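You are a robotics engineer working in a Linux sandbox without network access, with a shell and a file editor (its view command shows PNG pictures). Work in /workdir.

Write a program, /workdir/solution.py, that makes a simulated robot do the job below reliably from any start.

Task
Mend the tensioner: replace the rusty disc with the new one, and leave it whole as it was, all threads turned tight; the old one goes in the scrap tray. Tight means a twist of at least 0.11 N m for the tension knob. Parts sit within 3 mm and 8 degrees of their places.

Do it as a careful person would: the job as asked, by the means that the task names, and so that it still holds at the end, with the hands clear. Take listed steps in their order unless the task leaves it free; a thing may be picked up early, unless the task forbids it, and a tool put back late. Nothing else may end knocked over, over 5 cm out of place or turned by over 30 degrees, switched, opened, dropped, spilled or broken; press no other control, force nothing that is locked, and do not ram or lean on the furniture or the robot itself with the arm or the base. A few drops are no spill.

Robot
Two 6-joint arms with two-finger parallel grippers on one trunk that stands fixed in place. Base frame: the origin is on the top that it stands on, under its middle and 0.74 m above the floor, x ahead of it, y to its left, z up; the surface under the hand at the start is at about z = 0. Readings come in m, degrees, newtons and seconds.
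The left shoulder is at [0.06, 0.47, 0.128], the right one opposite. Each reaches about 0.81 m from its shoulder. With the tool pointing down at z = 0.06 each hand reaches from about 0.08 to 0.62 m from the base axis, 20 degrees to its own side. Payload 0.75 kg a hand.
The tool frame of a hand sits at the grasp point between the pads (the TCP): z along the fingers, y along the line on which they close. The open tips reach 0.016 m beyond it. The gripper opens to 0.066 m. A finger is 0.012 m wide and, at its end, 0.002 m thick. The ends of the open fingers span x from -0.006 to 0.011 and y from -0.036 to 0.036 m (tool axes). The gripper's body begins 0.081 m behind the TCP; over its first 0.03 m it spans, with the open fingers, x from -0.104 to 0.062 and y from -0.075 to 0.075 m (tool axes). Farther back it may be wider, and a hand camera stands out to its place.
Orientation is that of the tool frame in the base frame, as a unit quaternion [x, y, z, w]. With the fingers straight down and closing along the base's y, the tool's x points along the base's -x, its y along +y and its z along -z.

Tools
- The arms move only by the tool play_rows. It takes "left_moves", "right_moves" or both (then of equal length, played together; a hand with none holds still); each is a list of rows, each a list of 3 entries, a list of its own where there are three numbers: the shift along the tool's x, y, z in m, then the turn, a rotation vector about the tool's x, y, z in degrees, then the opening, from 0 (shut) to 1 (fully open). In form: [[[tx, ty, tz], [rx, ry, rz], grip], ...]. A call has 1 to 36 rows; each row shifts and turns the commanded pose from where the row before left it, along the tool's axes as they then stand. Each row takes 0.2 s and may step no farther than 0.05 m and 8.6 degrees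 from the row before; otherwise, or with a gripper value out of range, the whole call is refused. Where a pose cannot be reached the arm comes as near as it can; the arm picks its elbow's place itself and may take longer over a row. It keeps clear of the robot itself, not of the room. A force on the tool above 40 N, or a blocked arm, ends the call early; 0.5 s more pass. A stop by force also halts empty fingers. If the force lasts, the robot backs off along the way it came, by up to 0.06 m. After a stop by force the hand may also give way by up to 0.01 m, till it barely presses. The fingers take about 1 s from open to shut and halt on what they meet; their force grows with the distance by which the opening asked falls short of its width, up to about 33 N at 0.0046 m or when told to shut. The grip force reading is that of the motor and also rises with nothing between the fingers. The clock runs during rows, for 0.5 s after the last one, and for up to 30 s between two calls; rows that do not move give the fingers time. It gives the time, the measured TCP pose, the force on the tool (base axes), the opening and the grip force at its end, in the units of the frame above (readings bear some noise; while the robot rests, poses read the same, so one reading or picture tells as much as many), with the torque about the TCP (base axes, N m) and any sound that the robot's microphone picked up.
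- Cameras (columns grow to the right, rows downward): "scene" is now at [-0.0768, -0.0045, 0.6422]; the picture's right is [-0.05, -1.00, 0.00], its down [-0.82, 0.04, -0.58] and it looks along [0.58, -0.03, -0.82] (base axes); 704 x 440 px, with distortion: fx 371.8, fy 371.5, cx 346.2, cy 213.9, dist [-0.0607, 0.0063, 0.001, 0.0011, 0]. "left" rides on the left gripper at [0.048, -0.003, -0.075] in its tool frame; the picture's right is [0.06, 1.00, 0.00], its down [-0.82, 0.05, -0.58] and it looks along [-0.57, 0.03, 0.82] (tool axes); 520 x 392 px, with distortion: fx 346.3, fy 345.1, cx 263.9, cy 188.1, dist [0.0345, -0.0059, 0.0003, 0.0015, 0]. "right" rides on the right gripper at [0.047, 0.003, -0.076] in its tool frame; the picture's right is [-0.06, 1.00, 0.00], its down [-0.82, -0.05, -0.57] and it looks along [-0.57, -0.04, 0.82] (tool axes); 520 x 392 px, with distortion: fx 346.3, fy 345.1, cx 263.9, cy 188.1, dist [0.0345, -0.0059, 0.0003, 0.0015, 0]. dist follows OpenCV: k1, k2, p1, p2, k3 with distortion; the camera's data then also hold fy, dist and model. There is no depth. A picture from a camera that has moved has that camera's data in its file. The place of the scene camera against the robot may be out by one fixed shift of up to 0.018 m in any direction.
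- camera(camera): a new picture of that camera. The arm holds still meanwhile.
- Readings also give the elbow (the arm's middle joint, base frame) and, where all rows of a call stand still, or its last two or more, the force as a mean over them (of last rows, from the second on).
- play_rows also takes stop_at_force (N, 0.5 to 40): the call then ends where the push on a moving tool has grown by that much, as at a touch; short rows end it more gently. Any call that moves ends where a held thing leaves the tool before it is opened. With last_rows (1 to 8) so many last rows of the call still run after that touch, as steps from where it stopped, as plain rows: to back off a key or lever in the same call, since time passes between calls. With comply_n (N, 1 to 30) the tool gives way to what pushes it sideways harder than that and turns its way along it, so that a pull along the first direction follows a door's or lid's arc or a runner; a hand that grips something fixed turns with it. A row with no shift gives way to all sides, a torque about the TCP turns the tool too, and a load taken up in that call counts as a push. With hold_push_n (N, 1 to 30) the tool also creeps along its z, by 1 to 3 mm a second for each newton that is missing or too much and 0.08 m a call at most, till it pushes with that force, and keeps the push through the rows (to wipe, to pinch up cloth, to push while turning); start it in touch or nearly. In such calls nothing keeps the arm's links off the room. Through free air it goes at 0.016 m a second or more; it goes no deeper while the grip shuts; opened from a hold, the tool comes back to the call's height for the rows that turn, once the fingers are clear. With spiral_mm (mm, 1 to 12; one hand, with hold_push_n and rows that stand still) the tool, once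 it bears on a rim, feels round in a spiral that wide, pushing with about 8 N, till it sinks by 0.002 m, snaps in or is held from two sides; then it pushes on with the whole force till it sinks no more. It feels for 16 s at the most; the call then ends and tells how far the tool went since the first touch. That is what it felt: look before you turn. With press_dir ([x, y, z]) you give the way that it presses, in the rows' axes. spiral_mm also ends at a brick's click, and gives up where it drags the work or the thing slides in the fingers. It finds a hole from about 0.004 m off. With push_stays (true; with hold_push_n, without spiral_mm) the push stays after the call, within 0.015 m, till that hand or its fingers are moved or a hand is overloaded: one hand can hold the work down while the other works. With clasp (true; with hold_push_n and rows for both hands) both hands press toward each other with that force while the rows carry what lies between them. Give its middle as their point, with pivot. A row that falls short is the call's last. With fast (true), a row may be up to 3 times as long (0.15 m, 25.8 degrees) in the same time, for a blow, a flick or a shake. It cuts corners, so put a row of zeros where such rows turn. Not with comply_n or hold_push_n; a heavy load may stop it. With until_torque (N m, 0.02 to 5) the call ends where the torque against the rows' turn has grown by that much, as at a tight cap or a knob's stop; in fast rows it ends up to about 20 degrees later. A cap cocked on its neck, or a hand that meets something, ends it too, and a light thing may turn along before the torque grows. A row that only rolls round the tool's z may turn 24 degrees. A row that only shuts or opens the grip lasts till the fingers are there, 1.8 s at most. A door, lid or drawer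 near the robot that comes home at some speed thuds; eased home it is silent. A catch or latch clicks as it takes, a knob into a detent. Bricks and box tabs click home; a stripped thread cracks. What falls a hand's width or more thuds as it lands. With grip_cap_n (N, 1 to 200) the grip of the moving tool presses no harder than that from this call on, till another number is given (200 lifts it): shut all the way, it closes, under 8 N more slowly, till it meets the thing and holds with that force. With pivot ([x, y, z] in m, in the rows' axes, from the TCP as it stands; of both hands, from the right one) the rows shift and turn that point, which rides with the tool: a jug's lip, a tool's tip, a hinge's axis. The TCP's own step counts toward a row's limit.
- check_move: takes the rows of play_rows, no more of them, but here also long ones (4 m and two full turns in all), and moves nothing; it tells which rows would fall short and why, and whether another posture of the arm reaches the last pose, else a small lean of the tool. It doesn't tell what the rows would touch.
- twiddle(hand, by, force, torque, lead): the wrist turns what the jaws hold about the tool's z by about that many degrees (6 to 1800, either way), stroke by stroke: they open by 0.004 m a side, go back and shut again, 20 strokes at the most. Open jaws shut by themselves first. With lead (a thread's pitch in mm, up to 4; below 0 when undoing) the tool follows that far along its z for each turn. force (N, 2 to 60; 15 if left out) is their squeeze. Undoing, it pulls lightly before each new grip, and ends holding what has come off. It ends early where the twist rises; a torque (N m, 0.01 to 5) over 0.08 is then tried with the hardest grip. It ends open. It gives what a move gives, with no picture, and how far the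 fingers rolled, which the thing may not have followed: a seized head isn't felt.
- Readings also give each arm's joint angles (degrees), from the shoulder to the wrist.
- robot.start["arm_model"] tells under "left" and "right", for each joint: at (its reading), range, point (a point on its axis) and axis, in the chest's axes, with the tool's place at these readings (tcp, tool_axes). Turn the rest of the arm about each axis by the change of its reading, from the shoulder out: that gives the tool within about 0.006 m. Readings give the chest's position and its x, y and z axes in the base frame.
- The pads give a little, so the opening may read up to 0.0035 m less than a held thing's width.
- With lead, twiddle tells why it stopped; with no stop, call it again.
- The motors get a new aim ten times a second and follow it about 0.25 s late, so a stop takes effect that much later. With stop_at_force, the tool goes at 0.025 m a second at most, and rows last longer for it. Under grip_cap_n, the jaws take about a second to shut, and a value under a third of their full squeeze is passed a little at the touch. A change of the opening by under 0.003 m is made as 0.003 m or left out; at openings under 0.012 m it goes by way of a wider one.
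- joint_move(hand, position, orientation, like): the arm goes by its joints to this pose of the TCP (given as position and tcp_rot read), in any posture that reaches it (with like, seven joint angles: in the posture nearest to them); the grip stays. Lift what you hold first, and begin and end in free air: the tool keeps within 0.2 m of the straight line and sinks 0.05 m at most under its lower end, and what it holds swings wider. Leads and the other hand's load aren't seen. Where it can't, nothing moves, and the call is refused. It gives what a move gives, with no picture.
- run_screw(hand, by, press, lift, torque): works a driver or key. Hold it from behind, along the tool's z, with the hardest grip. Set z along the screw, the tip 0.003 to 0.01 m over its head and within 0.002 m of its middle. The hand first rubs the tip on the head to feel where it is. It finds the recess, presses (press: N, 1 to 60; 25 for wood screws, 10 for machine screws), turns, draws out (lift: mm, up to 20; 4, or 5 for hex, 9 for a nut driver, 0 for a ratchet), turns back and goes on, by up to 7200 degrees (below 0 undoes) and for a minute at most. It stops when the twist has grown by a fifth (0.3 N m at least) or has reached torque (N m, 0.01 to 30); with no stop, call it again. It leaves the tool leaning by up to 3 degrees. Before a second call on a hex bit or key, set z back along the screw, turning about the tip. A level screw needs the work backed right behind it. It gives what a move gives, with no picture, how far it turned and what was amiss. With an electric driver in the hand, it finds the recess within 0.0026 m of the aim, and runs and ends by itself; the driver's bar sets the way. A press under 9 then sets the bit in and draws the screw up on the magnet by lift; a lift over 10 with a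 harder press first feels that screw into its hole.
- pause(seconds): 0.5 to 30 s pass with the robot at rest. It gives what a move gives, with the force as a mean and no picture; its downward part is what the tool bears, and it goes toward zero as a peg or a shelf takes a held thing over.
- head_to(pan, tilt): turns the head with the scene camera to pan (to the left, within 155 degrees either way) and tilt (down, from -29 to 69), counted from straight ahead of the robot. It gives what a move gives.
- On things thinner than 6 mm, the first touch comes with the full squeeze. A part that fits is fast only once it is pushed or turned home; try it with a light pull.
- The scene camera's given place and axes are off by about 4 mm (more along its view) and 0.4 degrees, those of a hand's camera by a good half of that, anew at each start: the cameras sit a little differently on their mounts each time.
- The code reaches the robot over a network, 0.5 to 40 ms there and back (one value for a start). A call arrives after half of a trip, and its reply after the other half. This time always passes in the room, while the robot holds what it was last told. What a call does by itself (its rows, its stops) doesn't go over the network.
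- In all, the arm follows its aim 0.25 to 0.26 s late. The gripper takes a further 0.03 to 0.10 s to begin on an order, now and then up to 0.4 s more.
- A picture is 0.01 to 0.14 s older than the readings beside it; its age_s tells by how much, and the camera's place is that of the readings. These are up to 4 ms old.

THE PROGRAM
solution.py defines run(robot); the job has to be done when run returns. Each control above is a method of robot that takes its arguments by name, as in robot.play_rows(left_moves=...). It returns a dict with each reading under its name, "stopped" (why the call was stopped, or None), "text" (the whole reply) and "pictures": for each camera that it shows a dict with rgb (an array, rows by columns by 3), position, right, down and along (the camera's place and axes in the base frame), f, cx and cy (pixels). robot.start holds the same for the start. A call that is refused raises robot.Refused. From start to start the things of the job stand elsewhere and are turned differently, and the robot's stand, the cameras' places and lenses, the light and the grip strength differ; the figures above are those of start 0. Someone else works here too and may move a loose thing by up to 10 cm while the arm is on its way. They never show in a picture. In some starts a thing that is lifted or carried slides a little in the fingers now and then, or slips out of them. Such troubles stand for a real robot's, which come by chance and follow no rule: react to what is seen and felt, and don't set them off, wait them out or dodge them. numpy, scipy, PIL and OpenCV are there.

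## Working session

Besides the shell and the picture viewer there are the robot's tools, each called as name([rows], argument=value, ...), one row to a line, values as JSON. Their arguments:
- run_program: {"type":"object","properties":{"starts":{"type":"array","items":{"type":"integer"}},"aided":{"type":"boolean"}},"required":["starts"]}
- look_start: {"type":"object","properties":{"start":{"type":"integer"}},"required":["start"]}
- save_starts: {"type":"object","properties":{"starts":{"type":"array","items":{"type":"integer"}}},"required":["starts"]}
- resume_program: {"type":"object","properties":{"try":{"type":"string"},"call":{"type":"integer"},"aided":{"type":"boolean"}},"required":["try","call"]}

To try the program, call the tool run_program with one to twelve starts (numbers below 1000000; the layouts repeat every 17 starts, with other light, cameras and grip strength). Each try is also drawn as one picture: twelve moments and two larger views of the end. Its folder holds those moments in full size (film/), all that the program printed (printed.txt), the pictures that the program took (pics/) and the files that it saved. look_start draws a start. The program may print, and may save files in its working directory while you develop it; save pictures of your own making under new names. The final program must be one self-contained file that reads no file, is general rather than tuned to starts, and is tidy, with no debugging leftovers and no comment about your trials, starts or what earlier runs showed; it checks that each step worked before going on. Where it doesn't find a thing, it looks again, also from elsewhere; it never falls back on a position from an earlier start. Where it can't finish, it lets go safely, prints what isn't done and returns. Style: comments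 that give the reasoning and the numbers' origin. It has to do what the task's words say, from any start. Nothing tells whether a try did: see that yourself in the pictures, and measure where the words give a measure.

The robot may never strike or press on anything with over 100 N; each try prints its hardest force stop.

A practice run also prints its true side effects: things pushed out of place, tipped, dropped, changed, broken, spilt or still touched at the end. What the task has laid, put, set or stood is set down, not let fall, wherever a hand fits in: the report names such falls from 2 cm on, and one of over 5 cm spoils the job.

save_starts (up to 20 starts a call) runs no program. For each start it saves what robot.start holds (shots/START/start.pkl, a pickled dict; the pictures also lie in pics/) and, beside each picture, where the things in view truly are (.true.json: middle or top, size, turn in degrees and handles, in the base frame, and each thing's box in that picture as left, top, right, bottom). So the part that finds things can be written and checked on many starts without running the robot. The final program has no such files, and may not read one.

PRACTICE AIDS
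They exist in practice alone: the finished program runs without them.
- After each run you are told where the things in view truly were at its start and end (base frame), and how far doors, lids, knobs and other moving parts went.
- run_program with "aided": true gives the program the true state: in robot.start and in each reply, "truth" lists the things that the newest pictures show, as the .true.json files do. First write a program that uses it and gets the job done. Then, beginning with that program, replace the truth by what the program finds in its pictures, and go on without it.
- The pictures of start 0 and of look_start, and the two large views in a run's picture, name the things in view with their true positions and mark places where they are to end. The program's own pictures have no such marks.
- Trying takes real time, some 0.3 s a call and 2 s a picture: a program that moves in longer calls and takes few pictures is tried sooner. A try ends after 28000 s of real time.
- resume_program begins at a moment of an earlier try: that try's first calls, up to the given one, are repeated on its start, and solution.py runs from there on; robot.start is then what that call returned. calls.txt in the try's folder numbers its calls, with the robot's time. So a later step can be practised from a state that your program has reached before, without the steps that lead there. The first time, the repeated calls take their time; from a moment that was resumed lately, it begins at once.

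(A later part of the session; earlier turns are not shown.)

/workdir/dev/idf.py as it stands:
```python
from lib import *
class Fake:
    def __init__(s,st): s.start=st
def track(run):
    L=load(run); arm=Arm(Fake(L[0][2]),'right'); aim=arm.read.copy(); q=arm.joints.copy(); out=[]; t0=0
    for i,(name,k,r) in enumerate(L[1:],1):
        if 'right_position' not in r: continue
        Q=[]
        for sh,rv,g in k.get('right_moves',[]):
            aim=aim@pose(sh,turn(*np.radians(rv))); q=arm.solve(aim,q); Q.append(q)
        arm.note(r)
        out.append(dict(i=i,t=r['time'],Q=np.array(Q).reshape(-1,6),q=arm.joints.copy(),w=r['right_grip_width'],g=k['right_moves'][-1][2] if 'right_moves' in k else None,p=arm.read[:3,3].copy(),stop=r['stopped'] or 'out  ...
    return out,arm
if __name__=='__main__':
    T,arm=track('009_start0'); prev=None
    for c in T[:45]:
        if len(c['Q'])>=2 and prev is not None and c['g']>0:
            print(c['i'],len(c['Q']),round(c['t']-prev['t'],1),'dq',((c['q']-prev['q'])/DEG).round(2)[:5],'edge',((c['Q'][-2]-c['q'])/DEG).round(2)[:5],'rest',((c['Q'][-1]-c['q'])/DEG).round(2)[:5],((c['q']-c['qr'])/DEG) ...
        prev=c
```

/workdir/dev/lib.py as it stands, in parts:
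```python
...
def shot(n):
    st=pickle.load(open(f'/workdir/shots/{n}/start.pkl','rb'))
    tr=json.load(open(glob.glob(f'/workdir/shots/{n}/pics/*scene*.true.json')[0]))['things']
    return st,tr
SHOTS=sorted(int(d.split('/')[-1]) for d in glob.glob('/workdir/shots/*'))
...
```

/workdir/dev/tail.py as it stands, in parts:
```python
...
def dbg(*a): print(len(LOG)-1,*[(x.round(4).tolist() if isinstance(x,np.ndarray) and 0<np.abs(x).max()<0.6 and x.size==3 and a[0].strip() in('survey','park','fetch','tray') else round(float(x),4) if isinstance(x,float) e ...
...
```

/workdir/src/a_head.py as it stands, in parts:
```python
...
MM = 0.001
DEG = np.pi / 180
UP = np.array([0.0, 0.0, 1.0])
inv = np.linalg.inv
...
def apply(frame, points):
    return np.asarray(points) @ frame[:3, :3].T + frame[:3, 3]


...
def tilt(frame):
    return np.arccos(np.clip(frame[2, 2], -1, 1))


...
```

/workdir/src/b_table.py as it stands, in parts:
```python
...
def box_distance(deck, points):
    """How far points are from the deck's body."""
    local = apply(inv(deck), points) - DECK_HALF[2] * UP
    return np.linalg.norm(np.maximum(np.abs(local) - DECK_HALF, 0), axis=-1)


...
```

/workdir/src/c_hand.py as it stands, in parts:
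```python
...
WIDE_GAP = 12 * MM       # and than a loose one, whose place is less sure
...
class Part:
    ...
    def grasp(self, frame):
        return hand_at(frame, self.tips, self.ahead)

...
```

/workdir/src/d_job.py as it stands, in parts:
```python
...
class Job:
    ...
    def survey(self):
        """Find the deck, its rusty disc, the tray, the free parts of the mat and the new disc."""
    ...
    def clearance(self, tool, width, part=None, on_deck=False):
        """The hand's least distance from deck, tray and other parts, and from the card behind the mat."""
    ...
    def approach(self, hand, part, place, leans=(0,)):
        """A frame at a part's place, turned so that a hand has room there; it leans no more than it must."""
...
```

```bash
cd /workdir && cat src/b_see.py src/b_table.py
```

```text
# ---------------------------------------------------------------------------
# Seeing: outlines of known shapes are fitted to colour edges.
# ---------------------------------------------------------------------------
def is_colour(rgb, names):
    """Which RGB values have one of the named colours; 'not x' negates."""
    flat = np.ascontiguousarray(rgb.reshape(-1, 1, 3) / 255, np.float32)
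    hue, sat, val = np.moveaxis(cv2.cvtColor(flat, cv2.COLOR_RGB2HSV).reshape(rgb.shape), -1, 0)
    hit = np.zeros(hue.shape, bool)
    for name in names.replace("not ", "").split():
        if name == "black":
            hit |= (val < 0.27) & (sat * val < 0.05)
            continue
        (h0, h1), (s0, s1), (v0, v1) = COLOURS[name]
        hit |= ((hue - h0) % 360 <= h1 - h0) & (sat >= s0) & (sat <= s1) & (val >= v0) & (val <= v1)
    return ~hit if names.startswith("not ") else hit


def white_balance(rgb):
    """Channel gains that make the bright, nearly grey pixels grey."""
    rgb = rgb.reshape(-1, 3).astype(np.float32)
    top = rgb.max(1)
    grey = rgb[(top >= np.percentile(top, 75)) & (top < 250) & (top - rgb.min(1) < 0.3 * top)]
    white = np.median(grey, 0) if len(grey) > 200 else np.ones(3, np.float32)
    return white.mean() / white


class Picture:
    """A picture with its lens and the camera's pose (right, down, along)."""

    def __init__(self, data, frame, gains):
        self.rgb = data["rgb"].astype(np.float32) * gains
        self.frame = frame
        self.lens = np.array([[data["f"], 0, data["cx"]], [0, data["fy"], data["cy"]], [0, 0, 1]])
        self.dist = np.array(data["dist"], float)
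        self.hidden = np.zeros(self.rgb.shape[:2], np.uint8)

    @property
    def eye(self):
        return self.frame[:3, 3]

    def project(self, points):
        local = apply(inv(self.frame), points)
        # Clipped, because the lens polynomial folds back far outside the view.
        x, y = np.moveaxis(np.clip(local[..., :2] / np.maximum(local[..., 2:], 1e-3), -1.6, 1.6), -1, 0)
        k1, k2, p1, p2, k3 = self.dist
        r2 = x * x + y * y
        scale = 1 + r2 * (k1 + r2 * (k2 + r2 * k3))
        bent = np.stack([x * scale + 2 * p1 * x * y + p2 * (r2 + 2 * x * x),
                         y * scale + 2 * p2 * x * y + p1 * (r2 + 2 * y * y)], -1)
        return bent * np.diag(self.lens)[:2] + self.lens[:2, 2]

    def on_plane(self, pixel, height):
        flat = cv2.undistortPoints(np.array([[pixel]], float), self.lens, self.dist).ravel()
        ray = self.frame[:3, :3] @ np.append(flat, 1)
        return self.eye + ray * (height - self.eye[2]) / ray[2]

    def sample(self, pixels, image=None):
        pixels = pixels.astype(np.float32)
        return cv2.remap(self.rgb if image is None else image, pixels[..., 0], pixels[..., 1], cv2.INTER_LINEAR)

    def shows(self, pixels):
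        """Which pixels lie inside the picture and are not behind the hand."""
        rows, cols = self.hidden.shape
        u, v = np.moveaxis(np.rint(pixels).astype(int), -1, 0)
        inside = (u > 2) & (u < cols - 3) & (v > 2) & (v < rows - 3)
        return inside & (self.hidden[np.clip(v, 0, rows - 1), np.clip(u, 0, cols - 1)] == 0)

    def share(self, points, colour):
        """The share of the points in view that show a colour; nan if hardly any are in view."""
        pixels = self.project(points)
        seen = self.shows(pixels)
        return is_colour(self.sample(pixels[None])[0], colour)[seen].mean() if seen.sum() > 3 else np.nan

    def cover(self, points, image=None, margin=2):
        """Paint the convex outline of some points into a mask (default: hidden)."""
        image = self.hidden if image is None else image
        hull = cv2.convexHull(np.rint(self.project(points)).astype(np.int32))
        cv2.fillConvexPoly(image, hull, 1)
        cv2.polylines(image, [hull], True, 1, 2 * margin + 1)
        return image

    def blobs(self, colour, height, radius):
        """Middles, on a level plane, of the patches about as big as a ball of that radius."""
        mask = (is_colour(self.rgb, colour) & (self.hidden == 0)).astype(np.uint8)
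        mask = cv2.morphologyEx(mask, cv2.MORPH_OPEN, np.ones((3, 3), np.uint8))
        _, _, stats, middles = cv2.connectedComponentsWithStats(mask)
        found = []
        for area, pixel in zip(stats[1:, cv2.CC_STAT_AREA], middles[1:]):
            point = self.on_plane(pixel, height)
            depth = (point - self.eye) @ self.frame[:3, 2]
            share = area / (np.pi * (radius * self.lens[0, 0] / depth) ** 2)
            if depth > 0 and 0.3 < share < 2.5:
                found.append((abs(np.log(share)), point))
        return [point for _, point in sorted(found, key=lambda item: item[0])[:4]]

    def edges(self, pixels, normals, inside, outside, reach):
        """Offsets along the normals to the edge between two colours, and which were found."""
        steps = np.arange(-reach - 4, reach + 4.01, 0.5)
        line = pixels[:, None] + normals[:, None] * steps[:, None]
        sideways = (normals[:, ::-1] * [1, -1])[:, None]
        profile = sum(self.sample(line + k * sideways) for k in (-1, 0, 1)) / 3
        mid = np.arange(8, len(steps) - 8)
        before, after = (sum(profile[:, mid + side * k] for k in (3, 4, 5)) / 3 for side in (-1, 1))
        score = np.linalg.norm(profile[:, mid + 1] - profile[:, mid - 1], axis=-1)
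        score *= is_colour(before, inside) * is_colour(after, outside) * self.shows(line[:, mid])
        score *= np.exp(-0.5 * (steps[mid] / reach) ** 2)
        best, row = score.argmax(1), np.arange(len(pixels))
        jump = (after - before)[row, best]
        found = (score[row, best] > 3) & (np.linalg.norm(jump, axis=1) > 12)
        # The middle of the colour's slope gives the edge to a fraction of a pixel.
        around = np.arange(-3, 4)
        near = mid[best][:, None] + around
        slope = profile[row[:, None], near + 1] - profile[row[:, None], near - 1]
        weight = np.maximum((slope * jump[:, None]).sum(-1), 0) ** 2
        return steps[mid[best]] + 0.5 * (weight * around).sum(1) / (weight.sum(1) + 1e-6), found


def ring_points(rings, count=16):
    angle = np.linspace(0, 2 * np.pi, count, endpoint=False)
    return np.array([(r * np.cos(a), r * np.sin(a), z) for r, z in rings for a in angle])


def round_outline(rings, eye, count=48):
    """Silhouette points and normals of a convex round body, seen from eye."""
    radii, heights = rings.T
    sight = unit(heights.mean() * UP - eye)
    across = unit(np.cross(sight, [0.3, 1, 0]))
    angle = np.linspace(0, 2 * np.pi, count, endpoint=False)[:, None]
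    normals = np.cos(angle) * across + np.sin(angle) * np.cross(sight, across)
    for _ in range(4):
        flat = np.linalg.norm(normals[:, :2], axis=1, keepdims=True) + 1e-9
        ring = (normals[:, 2:] * heights + flat * radii).argmax(1)
        points = np.c_[normals[:, :2] / flat * radii[ring, None], heights[ring]]
        ray = unit(points - eye)
        normals = unit(normals - ray * (normals * ray).sum(1, keepdims=True))
    return points, normals


def box_outline(eye):
    """Silhouette of the deck's rounded box, without its foot, which lies in shadow."""
    core, middle = DECK_HALF - DECK_EDGE, DECK_HALF[2] * UP
    points, normals = [], []
    for axis, count in enumerate((24, 72, 6)):
        others = [(axis + 1) % 3, (axis + 2) % 3]
        for signs in itertools.product((-1, 1), repeat=2):
            spine = np.zeros((count, 3))
            spine[:, axis] = np.linspace(-1, 1, count + 2)[1:-1]
            spine[:, others] = signs
            spine = spine * core + middle
            sight = spine[0] - eye
            sight[axis] = 0
            sine = min(DECK_EDGE / np.linalg.norm(sight), 1)
            normal = np.cross(unit(sight), np.eye(3)[axis])
            normal = normal * np.sign(normal[others] @ signs) * np.sqrt(1 - sine ** 2) - unit(sight) * sine
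            if (normal[others] * signs > 0).all():
                edge = spine + DECK_EDGE * normal
                edge = edge[edge[:, 2] > 7 * MM]
                points.append(edge)
                normals.append(np.tile(normal, (len(edge), 1)))
    return np.concatenate(points), np.concatenate(normals)


def knob_seats(post=None, height=None):
    """Colour and place of each knob; that of one post is at another height, or off."""
    heights = [height if k == post else KNOB_SEAT for k in range(len(POST_Y))]
    return [(colour, np.array([0, y, z])) for colour, y, z in zip(KNOB_COLOURS, POST_Y, heights) if z]


def deck_shape(knobs):
    """The deck as a shape: a function from the eye to (points, normals, inside, outside)."""
    def shape(eye):
        yield *box_outline(eye), "white", "mat red"
        for colour, seat in knobs:
            points, normals = round_outline(KNOB, eye - seat)
            yield points + seat, normals, colour, "mat white"
    return shape


def round_shape(rings, inside, outside):
    return lambda eye: [(*round_outline(rings, eye), inside, outside)]


def deck_hull():
    box = np.array(list(itertools.product((-1, 1), (-1, 1), (0, 2)))) * DECK_HALF
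    stack = ring_points([(16 * MM, 2 * DECK_HALF[2]), (16 * MM, KNOB_SEAT + KNOB[-1, 1])])
    return [box] + [stack + [0, y, 0] for y in POST_Y]


def fit(picture, shape, guess, slack, reach):
    """Move a shape from its guessed pose onto the picture's edges.

    slack says how far the guess may be out: x, y, z (m) and three turns (rad),
    in the shape's axes. reach is the first search distance in pixels. Returns
    the pose, the number of outline points that lie on an edge, and their share
    of those in view.
    """
    frame, moved = guess, np.zeros(6)
    stiffness = 1 / np.maximum(slack, 1e-7) ** 2
    reaches = [reach * 0.7 ** k for k in range(9) if reach * 0.7 ** k > 2] + [2, 2]
    for reach in reaches:
        rows, misses, in_view = [np.zeros((0, 6))], [np.zeros(0)], 0
        for points, normals, inside, outside in shape(apply(inv(frame), picture.eye)):
            pixels = picture.project(apply(frame, points))
            seen = picture.shows(pixels)
            if not seen.any():
                continue
            points, normals, pixels = points[seen], normals[seen], pixels[seen]
            across = unit((normals @ frame[:3, :3].T @ picture.frame[:3, :3])[:, :2])
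            scale = ((picture.project(apply(frame, points + 1e-5 * normals)) - pixels) * across).sum(1) / 1e-5
            miss, found = picture.edges(pixels, across, inside, outside, reach)
            rows.append((np.c_[normals, np.cross(points, normals)] * scale[:, None])[found])
            misses.append(miss[found])
            in_view += len(points)
        rows, misses = np.concatenate(rows), np.concatenate(misses)
        step = np.zeros(6)
        for _ in range(3):                        # reweighted, so that stray edges drop out
            weighted = rows.T / (1 + ((misses - rows @ step) / (reach / 3)) ** 2)
            step = np.linalg.solve(weighted @ rows + np.diag(stiffness), weighted @ misses - stiffness * moved)
        moved += step
        frame = frame @ pose(step[:3], turn(*step[3:]))
    good = int((np.abs(misses - rows @ step) < 1).sum())
    return frame, good, good / max(in_view, 1)


def search_deck(picture, without=None, yaw=None):
    """The deck's pose from any two of its knobs, or from one and its yaw; None if it is not found."""
    height = MAT_TOP + KNOB_SEAT + 10 * MM
    seen = [(post, point) for post, colour in enumerate(KNOB_COLOURS) if post != without
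            for point in picture.blobs(colour, height, KNOB[1, 0])]
    guesses = []
    for (i, a), (j, b) in itertools.combinations_with_replacement(seen, 2):
        if a is b and yaw is not None:
            along = turn(z=yaw)[:, 1]
        elif i != j and abs(np.linalg.norm(a - b) / (POST_Y[i] - POST_Y[j]) - 1) < 0.2:
            along = unit(a - b)
        else:
            continue
        middle = (a + b - along * (POST_Y[i] + POST_Y[j])) / 2
        agree = {k for k, c in seen if np.linalg.norm(c - middle - along * POST_Y[k]) < 15 * MM}
        guesses.append((len(agree), j - i, pose([*middle[:2], MAT_TOP], turn(z=np.arctan2(-along[0], along[1])))))
    # It may lie tilted by some degrees, with an end on something else.
    slack = np.r_[[8 * MM] * 3, [5 * DEG] * 3]
    reach = 10 * MM * picture.lens[0, 0] / (picture.eye[2] - height)
    fits = [fit(picture, deck_shape(knob_seats(without)), guess, slack, reach)
            for _, _, guess in sorted(guesses, key=lambda item: item[:2], reverse=True)[:4]]
    fits = [found for found in fits if found[1] > 70 and found[2] > 0.3]
    return max(fits, key=lambda found: found[1])[0] if fits else None


def finger_lines(width):
    """Straight edges of the fingers that the hand camera sees, in the tool frame.

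    Each is (start, direction, length, outward side); fitted to hand pictures
    at several openings.
    """
    for side in (-1, 1):
        y = side * (width / 2 - 0.1 * MM)
        front, back = np.array([8.28 * MM, y, TIP]), np.array([-1.65 * MM, y, TIP])
        yield front, np.array([-1.0, 0, 0]), 10 * MM, [0, -side, 1]
        yield front + [0, side * 1.85 * MM, 0], np.array([0.2, side * 0.4416, -1]), 30 * MM, [1, 0, 1]
        yield back, np.array([-0.362, side * 0.102, -1]), 45 * MM, [0, -side, 0]


def finger_shape(width):
    def shape(eye):
        for start, direction, length, outward in finger_lines(width):
            points = start + direction * length * np.linspace(0.12, 0.88, 16)[:, None]
            normal = unit(np.cross(direction, start - eye))
            yield points, np.tile(normal * np.sign(normal @ outward), (16, 1)), "black", "not black"
    return shape


def hide_fingers(picture, tool, width):
    lines = list(finger_lines(width))
    for side, (_, upper, lower) in zip((-1, 1), (lines[:3], lines[3:])):
        corners = [upper[0], lower[0], upper[0] + upper[1] * 45 * MM, lower[0] + lower[1] * 85 * MM]
        picture.cover(apply(tool, corners), margin=3)
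        # Behind the tips the fingers widen and fill the picture's lower corners.
        base = [upper[0] + upper[1] * 30 * MM, lower[0] + lower[1] * 85 * MM]
        picture.cover(apply(tool, base + [corner + [0, side * 0.08, 0] for corner in base]), margin=3)


def rust_shares(picture, deck):
    """For each post, how much of its upper disc's face is rusty, on the side toward the camera."""
    shares = []
    for y in POST_Y:
        face = apply(deck, ring_points([(12 * MM, 2.5 * MM), (13.5 * MM, 3.2 * MM)], 32) + [0, y, DISC_SEAT])
        middle = face.mean(0)
        face = face[unit(face - middle)[:, :2] @ unit((picture.eye - middle)[:2]) > 0.3]
        shares.append(picture.share(face, "rust"))
    return np.nan_to_num(shares)


def front_light(picture, frame, rings):
    """Brightness along some rings, on the quarter that faces the camera."""
    points = ring_points(np.array(rings) * MM, 48)
    front = unit(points[:, :2]) @ unit(apply(inv(frame), picture.eye)[:2]) > 0.6
    return picture.sample(picture.project(apply(frame, points[front]))[None])[0].sum(-1) + 1


def spring_seen(picture, seat):
    """Whether bright coils stand over a cup's dark wall: 2 to 3 times as bright, against 0.8 without."""
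    coils = front_light(picture, seat, [(6.3, height) for height in (17, 19, 21, 23)])
    dbg("  spring", coils.mean() / front_light(picture, seat, [(9.2, 8), (9.2, 10)]).mean())  # DBG
    return coils.mean() > 1.4 * front_light(picture, seat, [(9.2, 8), (9.2, 10)]).mean()


def lower_disc_seen(picture, seat):
    """Whether the polished rim under a seat mirrors lights and darks; the bare deck is evenly shaded."""
    inside, outside = (front_light(picture, seat, [(radius, -3)]) for radius in (13.5, 17.5))
    dbg("  lower disc", np.log(inside / outside).std())  # DBG
    return np.log(inside / outside).std() > 0.15           # about 0.3 with the disc, under 0.1 without


# ---------------------------------------------------------------------------
# Maps of the table, on a grid that spans what the arms can reach.
# ---------------------------------------------------------------------------
CELL = 2 * MM
GRID = np.stack(np.meshgrid(np.arange(0.05, 0.56, CELL), np.arange(-0.5, 0.42, CELL), 0, indexing="ij"), -1)[:, :, 0]


def look_up(chart, points):
    index = np.rint((points[..., :2] - GRID[0, 0, :2]) / CELL).astype(int)
    return chart[tuple(np.moveaxis(np.clip(index, 0, np.array(chart.shape) - 1), -1, 0))]


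def from_above(picture, colour, height):
    """Where a level plane shows a colour, and where it is in view at all."""
    pixels = picture.project(GRID + height * UP)
    seen = picture.shows(pixels)
    smooth = cv2.GaussianBlur(picture.sample(pixels), (3, 3), 0)          # against the camera's grain
    return is_colour(smooth, colour) & seen, seen


def depth_inside(mask):
    return cv2.distanceTransform(mask.astype(np.uint8), cv2.DIST_L2, 5) * CELL


def outline(mask):
    """The convex outline of the big patches, filled."""
    filled = np.zeros(mask.shape, np.uint8)
    patches, _ = cv2.findContours(mask.astype(np.uint8), cv2.RETR_EXTERNAL, cv2.CHAIN_APPROX_SIMPLE)
    if patches:
        biggest = max(map(cv2.contourArea, patches))
        big = [patch for patch in patches if cv2.contourArea(patch) >= 0.2 * biggest]
        cv2.fillConvexPoly(filled, cv2.convexHull(np.concatenate(big)), 1)
    return filled > 0


def round_spots(picture, colour, radius, height, area):
    """Places in an area where a round patch of that colour and size stands alone, best first."""
    hit, seen = from_above(picture, colour, height)
    span = int(1.8 * radius / CELL)
    away = np.hypot(*np.mgrid[-span:span + 1, -span:span + 1]) * CELL / radius
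    shares = []
    for kernel in (away < 0.85, (away > 1.3) & (away < 1.8)):
        kernel = np.float32(kernel / kernel.sum())
        in_view = cv2.filter2D(np.float32(seen), -1, kernel)
        shares.append(np.where(in_view > 0.35, cv2.filter2D(np.float32(hit), -1, kernel) / (in_view + 1e-6), np.nan))
    score = np.nan_to_num(shares[0] - shares[1]) * area
    spots = []
    while score.max() > 0.45 and len(spots) < 3:
        spots.append(GRID.reshape(-1, 3)[score.argmax()] + height * UP)
        dbg("      spot", spots[-1], score.max())  # DBG
        score[np.linalg.norm(GRID[..., :2] - spots[-1][:2], axis=-1) < 2 * radius] = 0
    return spots


def hand_points(width):
    """Points on the fingers and under the gripper's camera, rail and housing (tool frame)."""
    fingers = [(x, side * y, TIP - back)
               for back in np.arange(0, 0.097, 0.008) for side in (-1, 1)
               for x in (8.3 * MM + 0.2 * back, 3.3 * MM, -1.7 * MM - 0.362 * back)
               for y in (width / 2, width / 2 + 2 * MM + 0.44 * back)]
    camera = itertools.product((0.03, 0.047, 0.065), (-0.018, 0, 0.018), (-0.066,))
    rail = itertools.product(np.linspace(-0.04, 0.04, 6), np.linspace(-0.075, 0.075, 11), (-0.081,))
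    housing = itertools.product(np.linspace(-0.11, -0.05, 5), np.linspace(-0.03, 0.03, 5), (-0.081,))
    return np.array([*fingers, *camera, *rail, *housing])


def box_distance(deck, points):
    """How far points are from the deck's body."""
    local = apply(inv(deck), points) - DECK_HALF[2] * UP
    return np.linalg.norm(np.maximum(np.abs(local) - DECK_HALF, 0), axis=-1)


def stack_distance(deck, points):
    """How far points are from the stacks on the deck's posts."""
    local = apply(inv(deck), points)
    beside = np.hypot(local[..., 0], np.abs(local[..., 1:2] - POST_Y).min(-1)) - DISC[1, 0]
    above = local[..., 2] - KNOB_SEAT - KNOB[-1, 1]
    return np.hypot(np.maximum(beside, 0), np.maximum(above, 0))


def deck_distance(deck, points):
    return np.minimum(box_distance(deck, points), stack_distance(deck, points))


def grounded(deck):
    """A deck's pose with its lowest rounded corner on the mat; level, unless it is clearly tilted."""
    if tilt(deck) < 1.8 * DEG:
        deck = upright(deck)
    middles = deck_hull()[0] - DECK_EDGE * np.sign(deck_hull()[0] - DECK_HALF[2] * UP)
    return raised(deck, MAT_TOP + DECK_EDGE - apply(deck, middles)[:, 2].min())
```

```bash
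cd /workdir && python3 - <<'E'
import glob,numpy as np
R=[]
for f in sorted(glob.glob('runs/024_start*/dbg.txt')):
    for l in open(f):
        if ' RES ' in l:
            p=l.split(); R.append((f[14:17],p[2],*map(float,p[3:])))
for m in ('old','new'):
  for d in (5,12):
    A=np.array([r[2:] for r in R if r[1]==m and r[2]==d])
    ok=A[:,3]==0
    print(m,d,'n',len(A),'calls',A[:,2].mean().round(1),'stops thr4',A[A[:,1]==4,3].mean().round(2),'thr3',A[A[:,1]==3,3].mean().round(2) if (A[:,1]==3).any() else '',
      'start',A[:,4:7].mean(0).round(2),A[:,4:7].std(0).round(2),'end',A[ok,7:10].mean(0).round(2),A[ok,7:10].std(0).round(2),'rms',np.sqrt((A[ok,7:9]**2).sum(1).mean()).round(2))
for s in sorted(set(r[0] for r in R)):
  print(s,[ (m,round(float(np.sqrt(np.mean([r[9]**2+r[10]**2 for r in R if r[0]==s and r[1]==m]))),2),sum(r[5] for r in R if r[0]==s and r[1]==m)) for m in ('old','new')])
E
```

```text
old 5 n 48 calls 2.5 stops thr4 0.02 thr3  start [ 0.07 -0.1   0.11] [0.55 0.41 0.68] end [-0.18 -0.04 -5.64] [0.72 0.44 1.42] rms 0.87
old 12 n 48 calls 2.6 stops thr4 0.0 thr3 0.21 start [ 0.01 -0.02  0.21] [0.53 0.39 0.84] end [  0.02  -0.11 -12.38] [0.88 0.51 0.98] rms 1.03
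new 5 n 48 calls 3.4 stops thr4 0.25 thr3  start [ 0.01 -0.05  0.1 ] [0.34 0.25 0.45] end [-0.11 -0.1  -4.59] [0.52 0.52 0.83] rms 0.75
new 12 n 48 calls 3.5 stops thr4 0.25 thr3 0.38 start [ 0.06 -0.04  0.08] [0.53 0.28 0.44] end [ -0.14  -0.27 -11.06] [0.53 0.41 0.99] rms 0.74
414 [('old', 0.81, 0.0), ('new', 0.71, 4.0)]
600 [('old', 1.08, 0.0), ('new', 0.67, 2.0)]
603 [('old', 0.83, 3.0), ('new', 1.54, 9.0)]
604 [('old', 0.68, 0.0), ('new', 0.75, 0.0)]
606 [('old', 0.77, 0.0), ('new', 0.85, 0.0)]
607 [('old', 1.43, 3.0), ('new', 0.95, 12.0)]
```

```bash
cd /workdir && sed -n 258,402p src/d_job.py
```

```text
            up, over = (hand.eased(raised(end, max(height - end[2, 3], 0))) for end in (hand.tool, goal))
            way = [between(up, over, share) for share in np.linspace(0, 1, 12)]
            if min(self.clearance(tool, hand.width, part) for tool in way) > 15 * MM:
                break
        corners = [corner for corner, end in ((up, hand.tool), (over, goal)) if (corner - end)[2, 3] > 3 * MM]
        hand.move(*corners, goal, pace=(25 if part else 40) * MM)

    def face_deck(self):
        """Roll the right wrist so that its camera sees the deck from the front; False if it does already."""
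        hand = self.right
        facing = hand.solve(hand.as_read(hand_at(self.on_post(KNOB_SEAT), 0)), hand.joints * [1, 1, 1, 1, 1, 0])
        spin = facing[5] - hand.joints[5]
        return abs(spin) > 10 * DEG and hand.play(hand.rolling(spin))

    def rise(self, hand):
        """Draw the hand up, the way the posts point."""
        missing = self.safe_height() - hand.tool[2, 3]
        if missing > 3 * MM:
            way = UP if self.deck is None else self.deck[:3, 2]
            hand.move(hand.eased(pose(missing * way) @ hand.tool), pace=15 * MM, free=False)
        if hand is self.right and self.post is not None and hand.joints[5] < -15 * DEG:
            self.face_deck()                               # else the short way round passes the wrist's end

    def withdraw(self, hand):
        """Go up and aside, out of the head camera's view and of the other arm's way."""
        aside = pose((0.25, 0.4 * np.sign(hand.shoulder[1]), 0.28), DOWNWARD)
        if apart(hand.tool[:3, 3], aside[:3, 3]) > 30 * MM:
            self.rise(hand)
            hand.move(aside, pace=48 * MM)

    def ready(self, hand):
        """Make way for a hand, and calibrate it before its first use."""
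        self.withdraw(self.left if hand is self.right else self.right)
        if hand.side not in self.calibrated:
            hand.shift -= self.calibrate(hand)[0]

    # -- picking up ----------------------------------------------------------
    def over_post(self, part):
        """Bring the open right hand over the post, and see where that is now."""
        hand = self.right
        hand.opening_to(2 * part.radius + GAP)
        self.travel(hand, hand_at(self.on_post(POST_TOP), 24 * MM, part.ahead))
        picture = hand.look()
        self.track_deck(picture)
        return picture

    def sunk(self):
        """How far the held part's underside is below the top of the post."""
        return POST_TOP - apply(inv(self.deck), self.right.load[:3, 3])[2]

    def slide_to(self, depth):
        """Move the held part along the post until it is sunk by so much."""
        hand = self.right
        hand.move(hand.tool @ pose((depth - self.sunk()) * UP), pace=8 * MM, free=False)

    def lift_clear(self, part):
        self.slide_to(-16 * MM)
        part.on_post = False

    def grip_on_post(self, part):
        self.right.settle(part.grasp(self.on_post(part.seat)), 0.7 * MM)
        self.right.grip(part, self.on_post(part.seat))

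    def part_discs(self, disc):
        """Lift the upper disc most of the way. The one under it may cling to it: then both go back."""
        hand = self.right
        for _ in range(4):
            self.grip_on_post(disc)
            self.slide_to(9 * MM)
            if lower_disc_seen(hand.look(), self.on_post(DISC_SEAT)):
                return
            self.slide_to(POST_TOP - DISC_SEAT - 2 * MM)
            hand.let_go()
        raise Hitch("the two discs do not part")

    def take_off(self, part):
        """Lift a part off the post."""
        if part is self.knob:
            self.unscrew()
        else:
            picture = self.over_post(part)
            if (part is self.old and rust_shares(picture, self.deck)[self.post] < 0.3
                    or part is self.cup and not spring_seen(picture, self.on_post(CUP_SEAT))):
                raise part.miss_at(self.on_post(part.seat), "is not on the post")
            (self.grip_on_post if part is self.cup else self.part_discs)(part)
        self.lift_clear(part)
        self.face_deck()

    def fetch(self, hand, part, leans):
        """Pick a part up from where it lies, looking again at each stage of the way down."""
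        frame = self.approach(hand, part, part.place, leans)
        dbg("  fetch", part.name, hand.side, frame[:3, 3], heading(frame) / DEG, tilt(frame) / DEG, self.room(hand, part, frame))  # DBG
        hand.opening_to(2 * part.radius + WIDE_GAP)
        self.travel(hand, hand.eased(raised(part.grasp(frame), 60 * MM)))
        for height, reach in ((25 * MM, 20), (6 * MM, 12), (None, 8)):
            found = self.sight(hand, part, frame, reach, 0.2 if height else 0.3)
            if found is not None:
                frame, part.place = found, upright(found)
            elif height:                                   # from closest, the hand's shadow may hide it
                raise part.miss_at(frame, "is not where it was")
            if height:
                hand.move(raised(part.grasp(frame), height), pace=15 * MM)
        if part is self.new and abs(frame[2, 3] - STAND_TOP - 2 * MM) < 6 * MM:
            self.stand = frame[:3, 3]
            hand.settle(part.grasp(frame))
        elif part.rings is DISC:
            # A disc that lies flat is only caught with the fingertips right on the surface.
            hand.settle(hand_at(frame, 4 * MM, part.ahead), 1.5 * MM)
            under = hand.touch_down(raised(hand_at(frame, 0, part.ahead), 5 * MM * np.sin(tilt(frame))))
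            if part is self.new and under > 2.2 * MM:      # its rim is then 3.5 mm lower than it should be
                raise part.miss_at(frame, "lies upside down")
        else:
            hand.settle(part.grasp(frame))
        hand.look()  # DBG
        hand.grip(part, frame)
        hand.in_hand = hand.in_hand @ inv(frame) @ upright(frame)
        hand.move(raised(hand.tool, 22 * MM), pace=8 * MM, free=False)
        hand.check_load(hand.look())

    def pick(self, hand, part, leans=(0,)):
        self.ready(hand)
        if part.on_post:
            self.take_off(part)
        else:
            self.fetch(hand, part, leans)

    # -- putting down --------------------------------------------------------
    def free_spot(self, part, hands):
        """A free place on the mat, near by, where all these hands can grip a part."""
        room = np.minimum(self.free, deck_distance(self.deck, GRID + MAT_TOP * UP))
        for other in self.loose(part):
            room = np.minimum(room, apart(GRID, other.place[:3, 3]) - 25 * MM)
        spare = np.min([hand.spare(GRID) for hand in hands], 0)
        # Little of the mat is in reach of both arms: that is kept for handing over, and used to the edge.
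        free = (room > 25 * MM) & (depth_inside(self.mat) > (18 if len(hands) > 1 else 30) * MM)
        for hand in set(self.hands) - set(hands):
            free &= apart(GRID, hand.shoulder) > REACH + 30 * MM
        # Reach to spare and mat all round are worth a longer way: the part may be pushed aside.
        cost = apart(GRID, hands[0].load[:3, 3]) - 8 * np.minimum(spare, 18 * MM)
        cost -= np.minimum(np.minimum(spare, depth_inside(self.mat)), 100 * MM)
        spots, cost, free, spare = (chart[::2, ::5] for chart in (GRID, cost, free, spare))
        # The hands disagree by some millimetres, so reach comes first. Then room:
        # right over the knobs the gripper's body has just 6 mm.
        for reach, need in np.array([(10, 10), (10, 5), (3, 3)]) * MM:
            good = free & (spare > reach)
```

```bash
cd /workdir && cat dev/tail.py dev/ed.py dev/lib.py build.sh; cat /tmp/t1.py; cat /tmp/c4.py
```

```text
import pickle, time as _time, copy, zlib, base64, io, traceback
np.set_printoptions(precision=2, suppress=True, linewidth=200)
LOG=[]
_F=open('dbg.txt','w')
def dbg(*a): print(len(LOG)-1,*[(x.round(4).tolist() if isinstance(x,np.ndarray) and 0<np.abs(x).max()<0.6 and x.size==3 and a[0].strip() in('survey','park','fetch','tray') else round(float(x),4) if isinstance(x,float) else x) for x in a],file=_F,flush=True)
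class Rec:
    def __init__(s, robot): s.r=robot; s.start=robot.start; s.Refused=robot.Refused; LOG.append(('start',{},robot.start))
    def __getattr__(s, name):
        f=getattr(s.r,name)
        def g(**k):
            r=f(**k); LOG.append((name,k,r))
            if r.get('stopped') or 'reach,' in r['text'] or 'heard' in r['text'] or 'fall short' in r['text']: dbg('!!',name,r.get('time'),[l[:150] for l in r['text'].split('\n') if 'reach,' in l or 'heard' in l or 'stopped' in l or 'fall short' in l])
            return r
        return g
_run=run
def run(robot):
    t=_time.time()
    try: _run(Rec(robot))
    except Exception: traceback.print_exc(file=_F); _F.flush(); raise
    finally:
        pickle.dump(LOG,open('log.pkl','wb')); print('calls',len(LOG),'real',round(_time.time()-t))
class _P(pickle.Pickler):
    def persistent_id(s,o):
        if isinstance(o,Rec): return 'robot'
        if isinstance(o,type) and o in (Job,Hand,Part): return o.__name__
        if isinstance(o,dict) and 'text' in o and 'pictures' in o: return 'reply'
def state(job):
    f=io.BytesIO(); _P(f).dump(job); return f.getvalue()
def restore(s,robot):
    u=pickle.Unpickler(io.BytesIO(s)); 
    class U(pickle.Unpickler):
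        def persistent_load(s,k): return robot if k=='robot' else robot.start if k=='reply' else globals()[k]
    return U(io.BytesIO(s)).load()
JOB=[None]
def keep(hand,data):
    job=JOB[0]
    LOG[-1][2]['kept']=dict(side=hand.side,tool=hand.tool,mount=hand.mount,gains=hand.gains,width=hand.width,deck=job.deck,post=job.post,held=hand.held and hand.held.name,in_hand=copy.copy(hand.in_hand),places={p.name:p.place for p in job.parts},knob_height=job.knob_height)
RESUME=None
def start_job(job):
    JOB[0]=restore(zlib.decompress(base64.b64decode(RESUME[1])),job.robot) if RESUME else job; return JOB[0]
def skip(job,number):
    if RESUME and number<RESUME[0]: return True
    dbg('=== step',number,max(h.reply['time'] for h in job.hands)); open(f'state{number}.z','wb').write(zlib.compress(state(job))); return False

def sub(p,old,new,n=1):
    s=open(p).read(); assert s.count(old)>=1,(p,old); assert n!=1 or s.count(old)==1,(p,old,s.count(old)); open(p,'w').write(s.replace(old,new))
def between(p,a,b,new):
    s=open(p).read(); i=s.index(a); j=s.index(b,i); open(p,'w').write(s[:i]+new+s[j:])
A,B,T,C,H,D,Z=['/workdir/src/'+n for n in ('a_head.py','b_see.py','b_table.py','c_arm.py','c_hand.py','d_job.py','z_run.py')]
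import sys, glob, pickle, json, time
sys.path.insert(0,'/workdir/dev')
from ld import *
for f in sorted(glob.glob('/workdir/src/[a-y]_*.py')): exec(compile(open(f).read(),f,'exec'),globals())
def given(p):
    M=np.array([p['right'],p['down'],p['along']]).T; U,_,Vt=np.linalg.svd(M); return pose(p['position'],U@Vt)
def shot(n):
    st=pickle.load(open(f'/workdir/shots/{n}/start.pkl','rb'))
    tr=json.load(open(glob.glob(f'/workdir/shots/{n}/pics/*scene*.true.json')[0]))['things']
    return st,tr
SHOTS=sorted(int(d.split('/')[-1]) for d in glob.glob('/workdir/shots/*'))
def overlay(pic,items=(),sc=2,box=None):
    im=(255*np.clip(pic.rgb/255.,0,1)**0.7).astype('u1'); im[pic.hidden>0]=(im[pic.hidden>0]*0.7+[0,0,50]).astype('u1')
    im=cv2.resize(im,None,fx=sc,fy=sc,interpolation=cv2.INTER_CUBIC)
    for shape,T in items:
        for P,N,a,b in shape(apply(inv(T),pic.eye)):
            for uv in pic.project(apply(T,P)): cv2.circle(im,tuple(int(v) for v in (uv+.5)*sc),1,(255,255,0),-1)
    if box is not None: im=im[box[1]*sc:box[3]*sc,box[0]*sc:box[2]*sc]
    return im
def dbg(*a): print(*a)
def plot(x,y,c=None,size=(300,300),title=''):
    im=np.full((size[1],size[0],3),255,'u1'); x=np.asarray(x,float);y=np.asarray(y,float)
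    lo=np.array([x.min(),y.min()]);hi=np.array([x.max(),y.max()])+1e-9
    f=lambda a,b:(int(10+(a-lo[0])/(hi[0]-lo[0])*(size[0]-20)),int(size[1]-10-(b-lo[1])/(hi[1]-lo[1])*(size[1]-40)))
    cv2.line(im,f(lo[0],0),f(hi[0],0),(200,200,200));cv2.line(im,f(0,lo[1]),f(0,hi[1]),(200,200,200))
    for i,(a,b) in enumerate(zip(x,y)): cv2.circle(im,f(a,b),2,[(0,0,255),(255,0,0),(0,150,0),(0,0,0)][int(c[i])%4 if c is not None else 0],-1)
    cv2.putText(im,f'{title} x {lo[0]:.2f}..{hi[0]:.2f} y {lo[1]:.2f}..{hi[1]:.2f}',(20,14),0,0.4,(0,0,0),1); return im
def keep(*a): pass
def pics(run):
    L=load(run); out={}
    for i,(n,k,r) in enumerate(L):
        if 'kept' in r:
            K=r['kept']; sd=K.get('side','right'); pic=Picture(r['pictures'][sd],K['tool']@K['mount'],K['gains']); hide_fingers(pic,K['tool'],K['width']); pic.K=K; pic.raw=r['pictures'][sd]['rgb']; pic.truth=r.get('truth'); out[i]=pic
    return out
#!/bin/bash
# build.sh [experiment.py | dev [extra.py ...] | final]
cd /workdir
case "$1" in
 final) python dev/final.py;;
 dev) shift; cat src/[a-z]_*.py dev/tail.py "$@" > solution.py;;
 *) cat src/[a-y]_*.py "$1" dev/tail.py > solution.py;;
esac
python -c "import ast;ast.parse(open('/workdir/solution.py').read())"
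import sys; sys.path.insert(0,'/workdir/dev')
from idf import *
dbg=lambda *a:None
import lib; lib.dbg=dbg
class FR:
    def __init__(s,st): s.start=st
    def camera(s,camera): return s.start
for n in range(17):
    st,tr=shot(n); t=time.time(); job=Job(FR(st)); job.withdraw=lambda h:None
    job.calibrate=lambda h:(np.zeros(3),np.array([0,0,1,0.])); job.survey()
    h=job.right
    out=[f"{n} deck {job.deck[:2,3].round(3)} tilt {tilt(job.deck)/DEG:.1f} new room {job.best_room(h,job.new,job.new.place)/MM:.0f}"]
    for part,hands in ((job.knob,(h,)),(job.cup,(h,)),(job.old,job.hands)):
        h.read=part.grasp(job.on_post(0.1)); h.in_hand=inv(h.read)@job.on_post(0.1); part.on_post=False; h.held=part
        try: f=job.free_spot(part,hands); part.place=f; out.append(f"{part.name[:3]} {heading(f)/DEG:.0f}"+f" @{f[:2,3].round(3)} r{min(job.best_room(x,part,f) for x in hands)/MM:.0f} s{min(x.spare(f[:3,3]) for x in hands)/MM:.0f} m{look_up(depth_inside(job.mat),f[:3,3])/MM:.0f}")
        except Hitch as e: out.append(str(e))
    room=np.minimum(job.tray,deck_distance(job.deck,GRID+TRAY_RIM*UP)-8*MM); tp=GRID[room>room.max()-2*MM].mean(0)+TRAY_FLOOR*UP; out.append(f"tray room {job.best_room(job.left,job.old,pose(tp))/MM:.0f} t {time.time()-t:.1f}")
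    print(' | '.join(out))
exec(open('/tmp/c3.py').read().rsplit("if __name__",1)[0])
def shape(eye):
    yield *round_outline(DISC,eye),'not mat','mat'
    yield *circle(3.35*MM,2.15*MM,eye),'not ','not '
    yield *circle(10.3*MM,2.15*MM,eye,32),'not ','not '
rng=np.random.default_rng(0)
for p in PS:
    g=first[p.run].K['in_hand']; o=[]
    for reach,off in ((6,(0,0,0)),(10,(0,0,0)),(10,(1.5,0,0)),(10,(0,0,-2))):
        f,good,share=fit(p,shape,p.K['tool']@g@pose(np.array(off)*MM),np.r_[2*MM,.1*MM,2*MM,0,8*DEG,0],reach)
        h=inv(p.K['tool'])@f; o.append(f"{(h@pose(2*MM*UP))[[0,2],3]/MM} {rotvec(inv(g)@h)[1]/DEG:5.1f} {good:2d} {share:.2f}")
    print(p.run,p.i,'T',p.t and p.t['tilt'],' | '.join(o))
```

```bash
cd /workdir && grep -h "grip new\|grip rusty\|grip spring" runs/023_start*/dbg.txt | awk '{for(i=1;i<=NF;i++) if($i=="w") print $3,$(i+1)}' | sort | uniq -c | sort -k2,2 -k3,3n | awk '{printf "%s:%s(%s) ",$2,$3,$1}'; echo; grep -h "twist" runs/023_start600/dbg.txt | tail -3; grep -B1 -h "probe" runs/023_start60[016]/dbg.txt | grep -v "^--" | head -70
```

```text
new:0.0055(3) new:0.0284(1) new:0.0291(1) new:0.0294(1) new:0.0295(2) new:0.0296(3) new:0.0297(3) rusty:0.029(1) rusty:0.0295(2) rusty:0.0296(9) rusty:0.0297(13) rusty:0.0298(2) spring:0.018(1) spring:0.0184(1) spring:0.0185(2) spring:0.0186(7) spring:0.0187(6) spring:0.0188(4) spring:0.0189(2) 
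297     twist 113.5065 [-0.02  0.04  0.17] [-0.1 -0.1 -0.1] 0.0249
298     twist 115.8084 [-0.01 -0.04  0.22] [ 0.7  0.  -0.9] 0.0249
299     twist 118.3091 [ 0.01 -0.04  0.18] [-0.8  1.3  0.1] 0.0249
158        move r 17 [ 3.17  1.88 -7.18] F [-0.7 -1.7  0. ] *
158   probe new disc 0.8165
165        move r 16 [1.04 0.75 0.77] F [-0.8 -1.7 -0.3] *
165   probe new disc 8.7408
189        move r 17 [ 1.18  2.01 -5.42] F [-1.7 -2.1 -1.2] *
189   probe spring cup 2.4723
197        move r 17 [-0.72  0.05  0.33] F [-0.2  0.9 -0.2] *
197   probe spring cup 8.2904
222        move r 16 [ 1.61  1.16 -6.79] F [-1.7  1.  -2.3] *
222   probe knob 1.2081
227        move r 17 [ 0.34 -0.38 -3.51] F [0.2 2.1 1.5] *
227   probe knob 4.5511
152        move r 18 [ 0.38  0.34 -9.61] F [-2.1 -3.4 -0.3] *
152   probe new disc -1.6201
157        move r 16 [ 0.7   0.4  -6.88] F [-1.5 -0.8 -2.2] *
157   probe new disc 1.0986
163        move r 17 [-0.66 -0.28 -7.09] F [-0.6 -0.1  0.8] *
163   probe new disc 0.8955
170        move r 17 [ 0.13  0.03 -7.64] F [-1.6 -0.5 -0.4] *
170   probe new disc 0.3504
176        move r 15 [ 0.29 -0.2  -0.96] F [0.5 2.  1.4] *
176   probe new disc 7.0558
198        move r 15 [ 0.18  0.45 -0.25] F [0.8 1.  0.9] *
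198   probe spring cup 7.7552
225        move r 16 [-0.15 -0.19 -7.56] F [0.6 0.6 0.5] *
225   probe knob 0.4399
232        move r 18 [-0.06 -0.43 -7.25] F [-1.  -0.9  0. ] *
232   probe knob 0.7479
237        move r 16 [-0.1  0.6 -2.9] F [-1.6 -2.1 -2.1] *
237   probe knob 5.0988
154        move r 16 [-0.59 -0.23 -6.49] F [-0.5 -1.3 -0.6] *
154   probe new disc 1.5169
159        move r 16 [-0.5  -1.2  -6.87] F [-0.2 -0.5  0.9] *
159   probe new disc 1.1484
165        move r 17 [-0.36 -0.7  -8.01] F [0.4 0.1 1.9] *
165   probe new disc 0.0039
169        move r 16 [ 0.29  0.2  -8.3 ] F [0.3 1.3 1.6] *
169   probe new disc -0.2826
174        move r 17 [-0.26  0.94 -8.48] F [-0.8 -2.3 -1. ] *
174   probe new disc -0.4815
178        move r 16 [-0.53 -0.4  -8.55] F [-0.1 -0.9  0.6] *
178   probe new disc -0.5092
185        move r 15 [-0.25  2.27 -9.55] F [-1.5 -4.3 -1.2] *
185   probe new disc -1.5479
```

```bash
cd /workdir && cat > /tmp/t2.py <<'E'
import sys; sys.path.insert(0,'/workdir/dev')
from idf import *
dbg=lambda *a:None
import lib; lib.dbg=dbg
class FR:
    def __init__(s,st): s.start=st
    def camera(s,camera): return s.start
for n in SHOTS:
    st,tr=shot(n); t=time.time(); job=Job(FR(st)); job.withdraw=lambda h:None
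    job.calibrate=lambda h:(np.zeros(3),np.array([0,0,1,0.])); job.survey()
    h=job.right; p=job.new.place
    fr=job.approach(h,job.new,p)
    c=job.clearance(job.new.grasp(fr),2*job.new.radius+WIDE_GAP,job.new)
    print(n,n%17,f"clear {c/MM:.1f} box {box_distance(job.deck,p[:3,3]+4*MM*UP)/MM:.1f}",apply(inv(job.deck),p[:3,3])/MM, f"tilt {tilt(job.deck)/DEG:.1f}")
E
python /tmp/t2.py | sort -k2,2n; grep -v "       move" runs/023_start602/dbg.txt | head -14
```

```text
0 0 clear 15.4 box 51.5 [ -60.8746 -172.0436   10.    ] tilt 0.0
17 0 clear 16.1 box 52.4 [ -60.2738 -173.2772   10.    ] tilt 0.0
1 1 clear 13.7 box 48.1 [ -40.4741 -173.1172   10.    ] tilt 0.0
18 1 clear 15.7 box 50.8 [ -40.0163 -175.7895   10.    ] tilt 0.0
19 2 clear 15.5 box 43.6 [ -48.6912 -167.6976   10.    ] tilt 0.0
2 2 clear 15.5 box 44.2 [ -48.2553 -168.4087   10.    ] tilt 0.0
20 3 clear 64.8 box 117.8 [ -57.8203 -241.4924   10.    ] tilt 0.0
3 3 clear 65.2 box 118.3 [ -58.0721 -241.8682   10.    ] tilt 0.0
1007 4 clear 19.2 box 65.9 [ -40.1139 -190.8579   10.    ] tilt 0.0
21 4 clear 20.2 box 67.4 [ -39.1329 -192.4355   10.    ] tilt 0.0
4 4 clear 19.3 box 66.2 [ -40.4311 -191.1738   10.    ] tilt 0.0
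22 5 clear 38.3 box 96.2 [ -49.6733 -220.9521   14.1597] tilt 4.9
5 5 clear 37.0 box 95.2 [ -50.7888 -219.8967   13.9571] tilt 5.5
23 6 clear 12.7 box 23.0 [ -53.6949 -143.4911   10.    ] tilt 0.0
6 6 clear 12.9 box 21.9 [ -53.9008 -141.9533   10.    ] tilt 0.0
24 7 clear 0.6 box 1.3 [ -39.8722 -126.2175   -2.7919] tilt 8.4
41 7 clear 0.6 box 1.8 [ -40.0667 -126.6528   -1.4165] tilt 8.0
58 7 clear 1.9 box 3.3 [ -39.7969 -128.3344   -1.1223] tilt 8.4
7 7 clear 1.7 box 3.0 [ -39.6023 -128.0135   -1.3283] tilt 8.4
25 8 clear 69.3 box 127.9 [ -37.2417 -253.2115   20.0413] tilt 4.4
8 8 clear 67.5 box 126.4 [ -38.9414 -251.7157   20.3644] tilt 4.5
26 9 clear 32.2 box 71.8 [ -82.5521 -182.8789   10.    ] tilt 0.0
9 9 clear 31.6 box 70.7 [ -82.4271 -181.557    10.    ] tilt 0.0
10 10 clear 31.1 box 81.9 [ -51.093  -206.1915   10.    ] tilt 0.0
27 10 clear 31.1 box 81.9 [ -50.1981 -206.2473   10.    ] tilt 0.0
11 11 clear 45.7 box 97.9 [ -56.1674 -221.532    10.    ] tilt 0.0
28 11 clear 47.7 box 100.1 [ -53.6328 -224.2015   10.    ] tilt 0.0
12 12 clear 61.6 box 108.6 [ -95.3278 -218.392    10.    ] tilt 0.0
29 12 clear 61.7 box 108.9 [ -94.6997 -219.1976   10.    ] tilt 0.0
13 13 clear 74.3 box 133.1 [ -44.7657 -258.2766   19.5199] tilt 4.1
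30 13 clear 73.4 box 132.4 [ -45.0742 -257.6224   20.4254] tilt 4.3
14 14 clear 26.8 box 76.7 [ -29.3636 -201.6572   10.    ] tilt 0.0
31 14 clear 26.7 box 76.5 [ -30.3655 -201.4814   10.    ] tilt 0.0
15 15 clear 10.7 box 20.0 [ -38.9653 -145.0069   10.    ] tilt 0.0
32 15 clear 11.3 box 20.4 [ -39.5239 -145.3681   10.    ] tilt 0.0
16 16 clear 21.4 box 68.6 [ -35.6015 -193.6107   10.    ] tilt 0.0
33 16 clear 20.8 box 68.1 [ -33.479  -193.0784   10.    ] tilt 0.0
0 === step 0 0.0
5   skew right [-0.14  2.47 -0.15] [0.  0.  0.9] [ 2.71 -1.15 -0.9 ] [0.   0.   0.85 0.  ]
7   skew right [-0.17  2.6  -0.22] [0.   0.   0.48] [ 2.55 -0.48  0.41] [0.   0.   0.92 0.  ]
9   skew right [-0.15  2.4  -0.59] [0.   0.   0.57] [ 3.11 -1.07 -0.09] [0.   0.   0.92 0.  ]
9       spot [ 0.24 -0.22  0.02] 0.9999979
9   survey [0.2686, -0.0879, 0.0146] [-0.44  8.21  3.55] new [0.238, -0.22, 0.019]
9 === step 1 12.8
9   room at new disc 0.0032
9 === step 2 12.8
11   deck [-0.19 -1.55 -0.51] [-0.2   0.    0.31] 90 0.56 [nan  1.  1.]
11   knob height 73.0022 37
14   grip knob 19.7 [ 0.29 -1.01  0.79] w 0.0255 F [ 1.6  2.7 -0.7]
15   stroke 23.5 73.9355 [ 0.9  0.7 -0.5] 0.0255
18   deck [ 2.1   0.19 -0.71] [-0.11  0.    1.64] 44 0.41 [nan  1. nan]
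```

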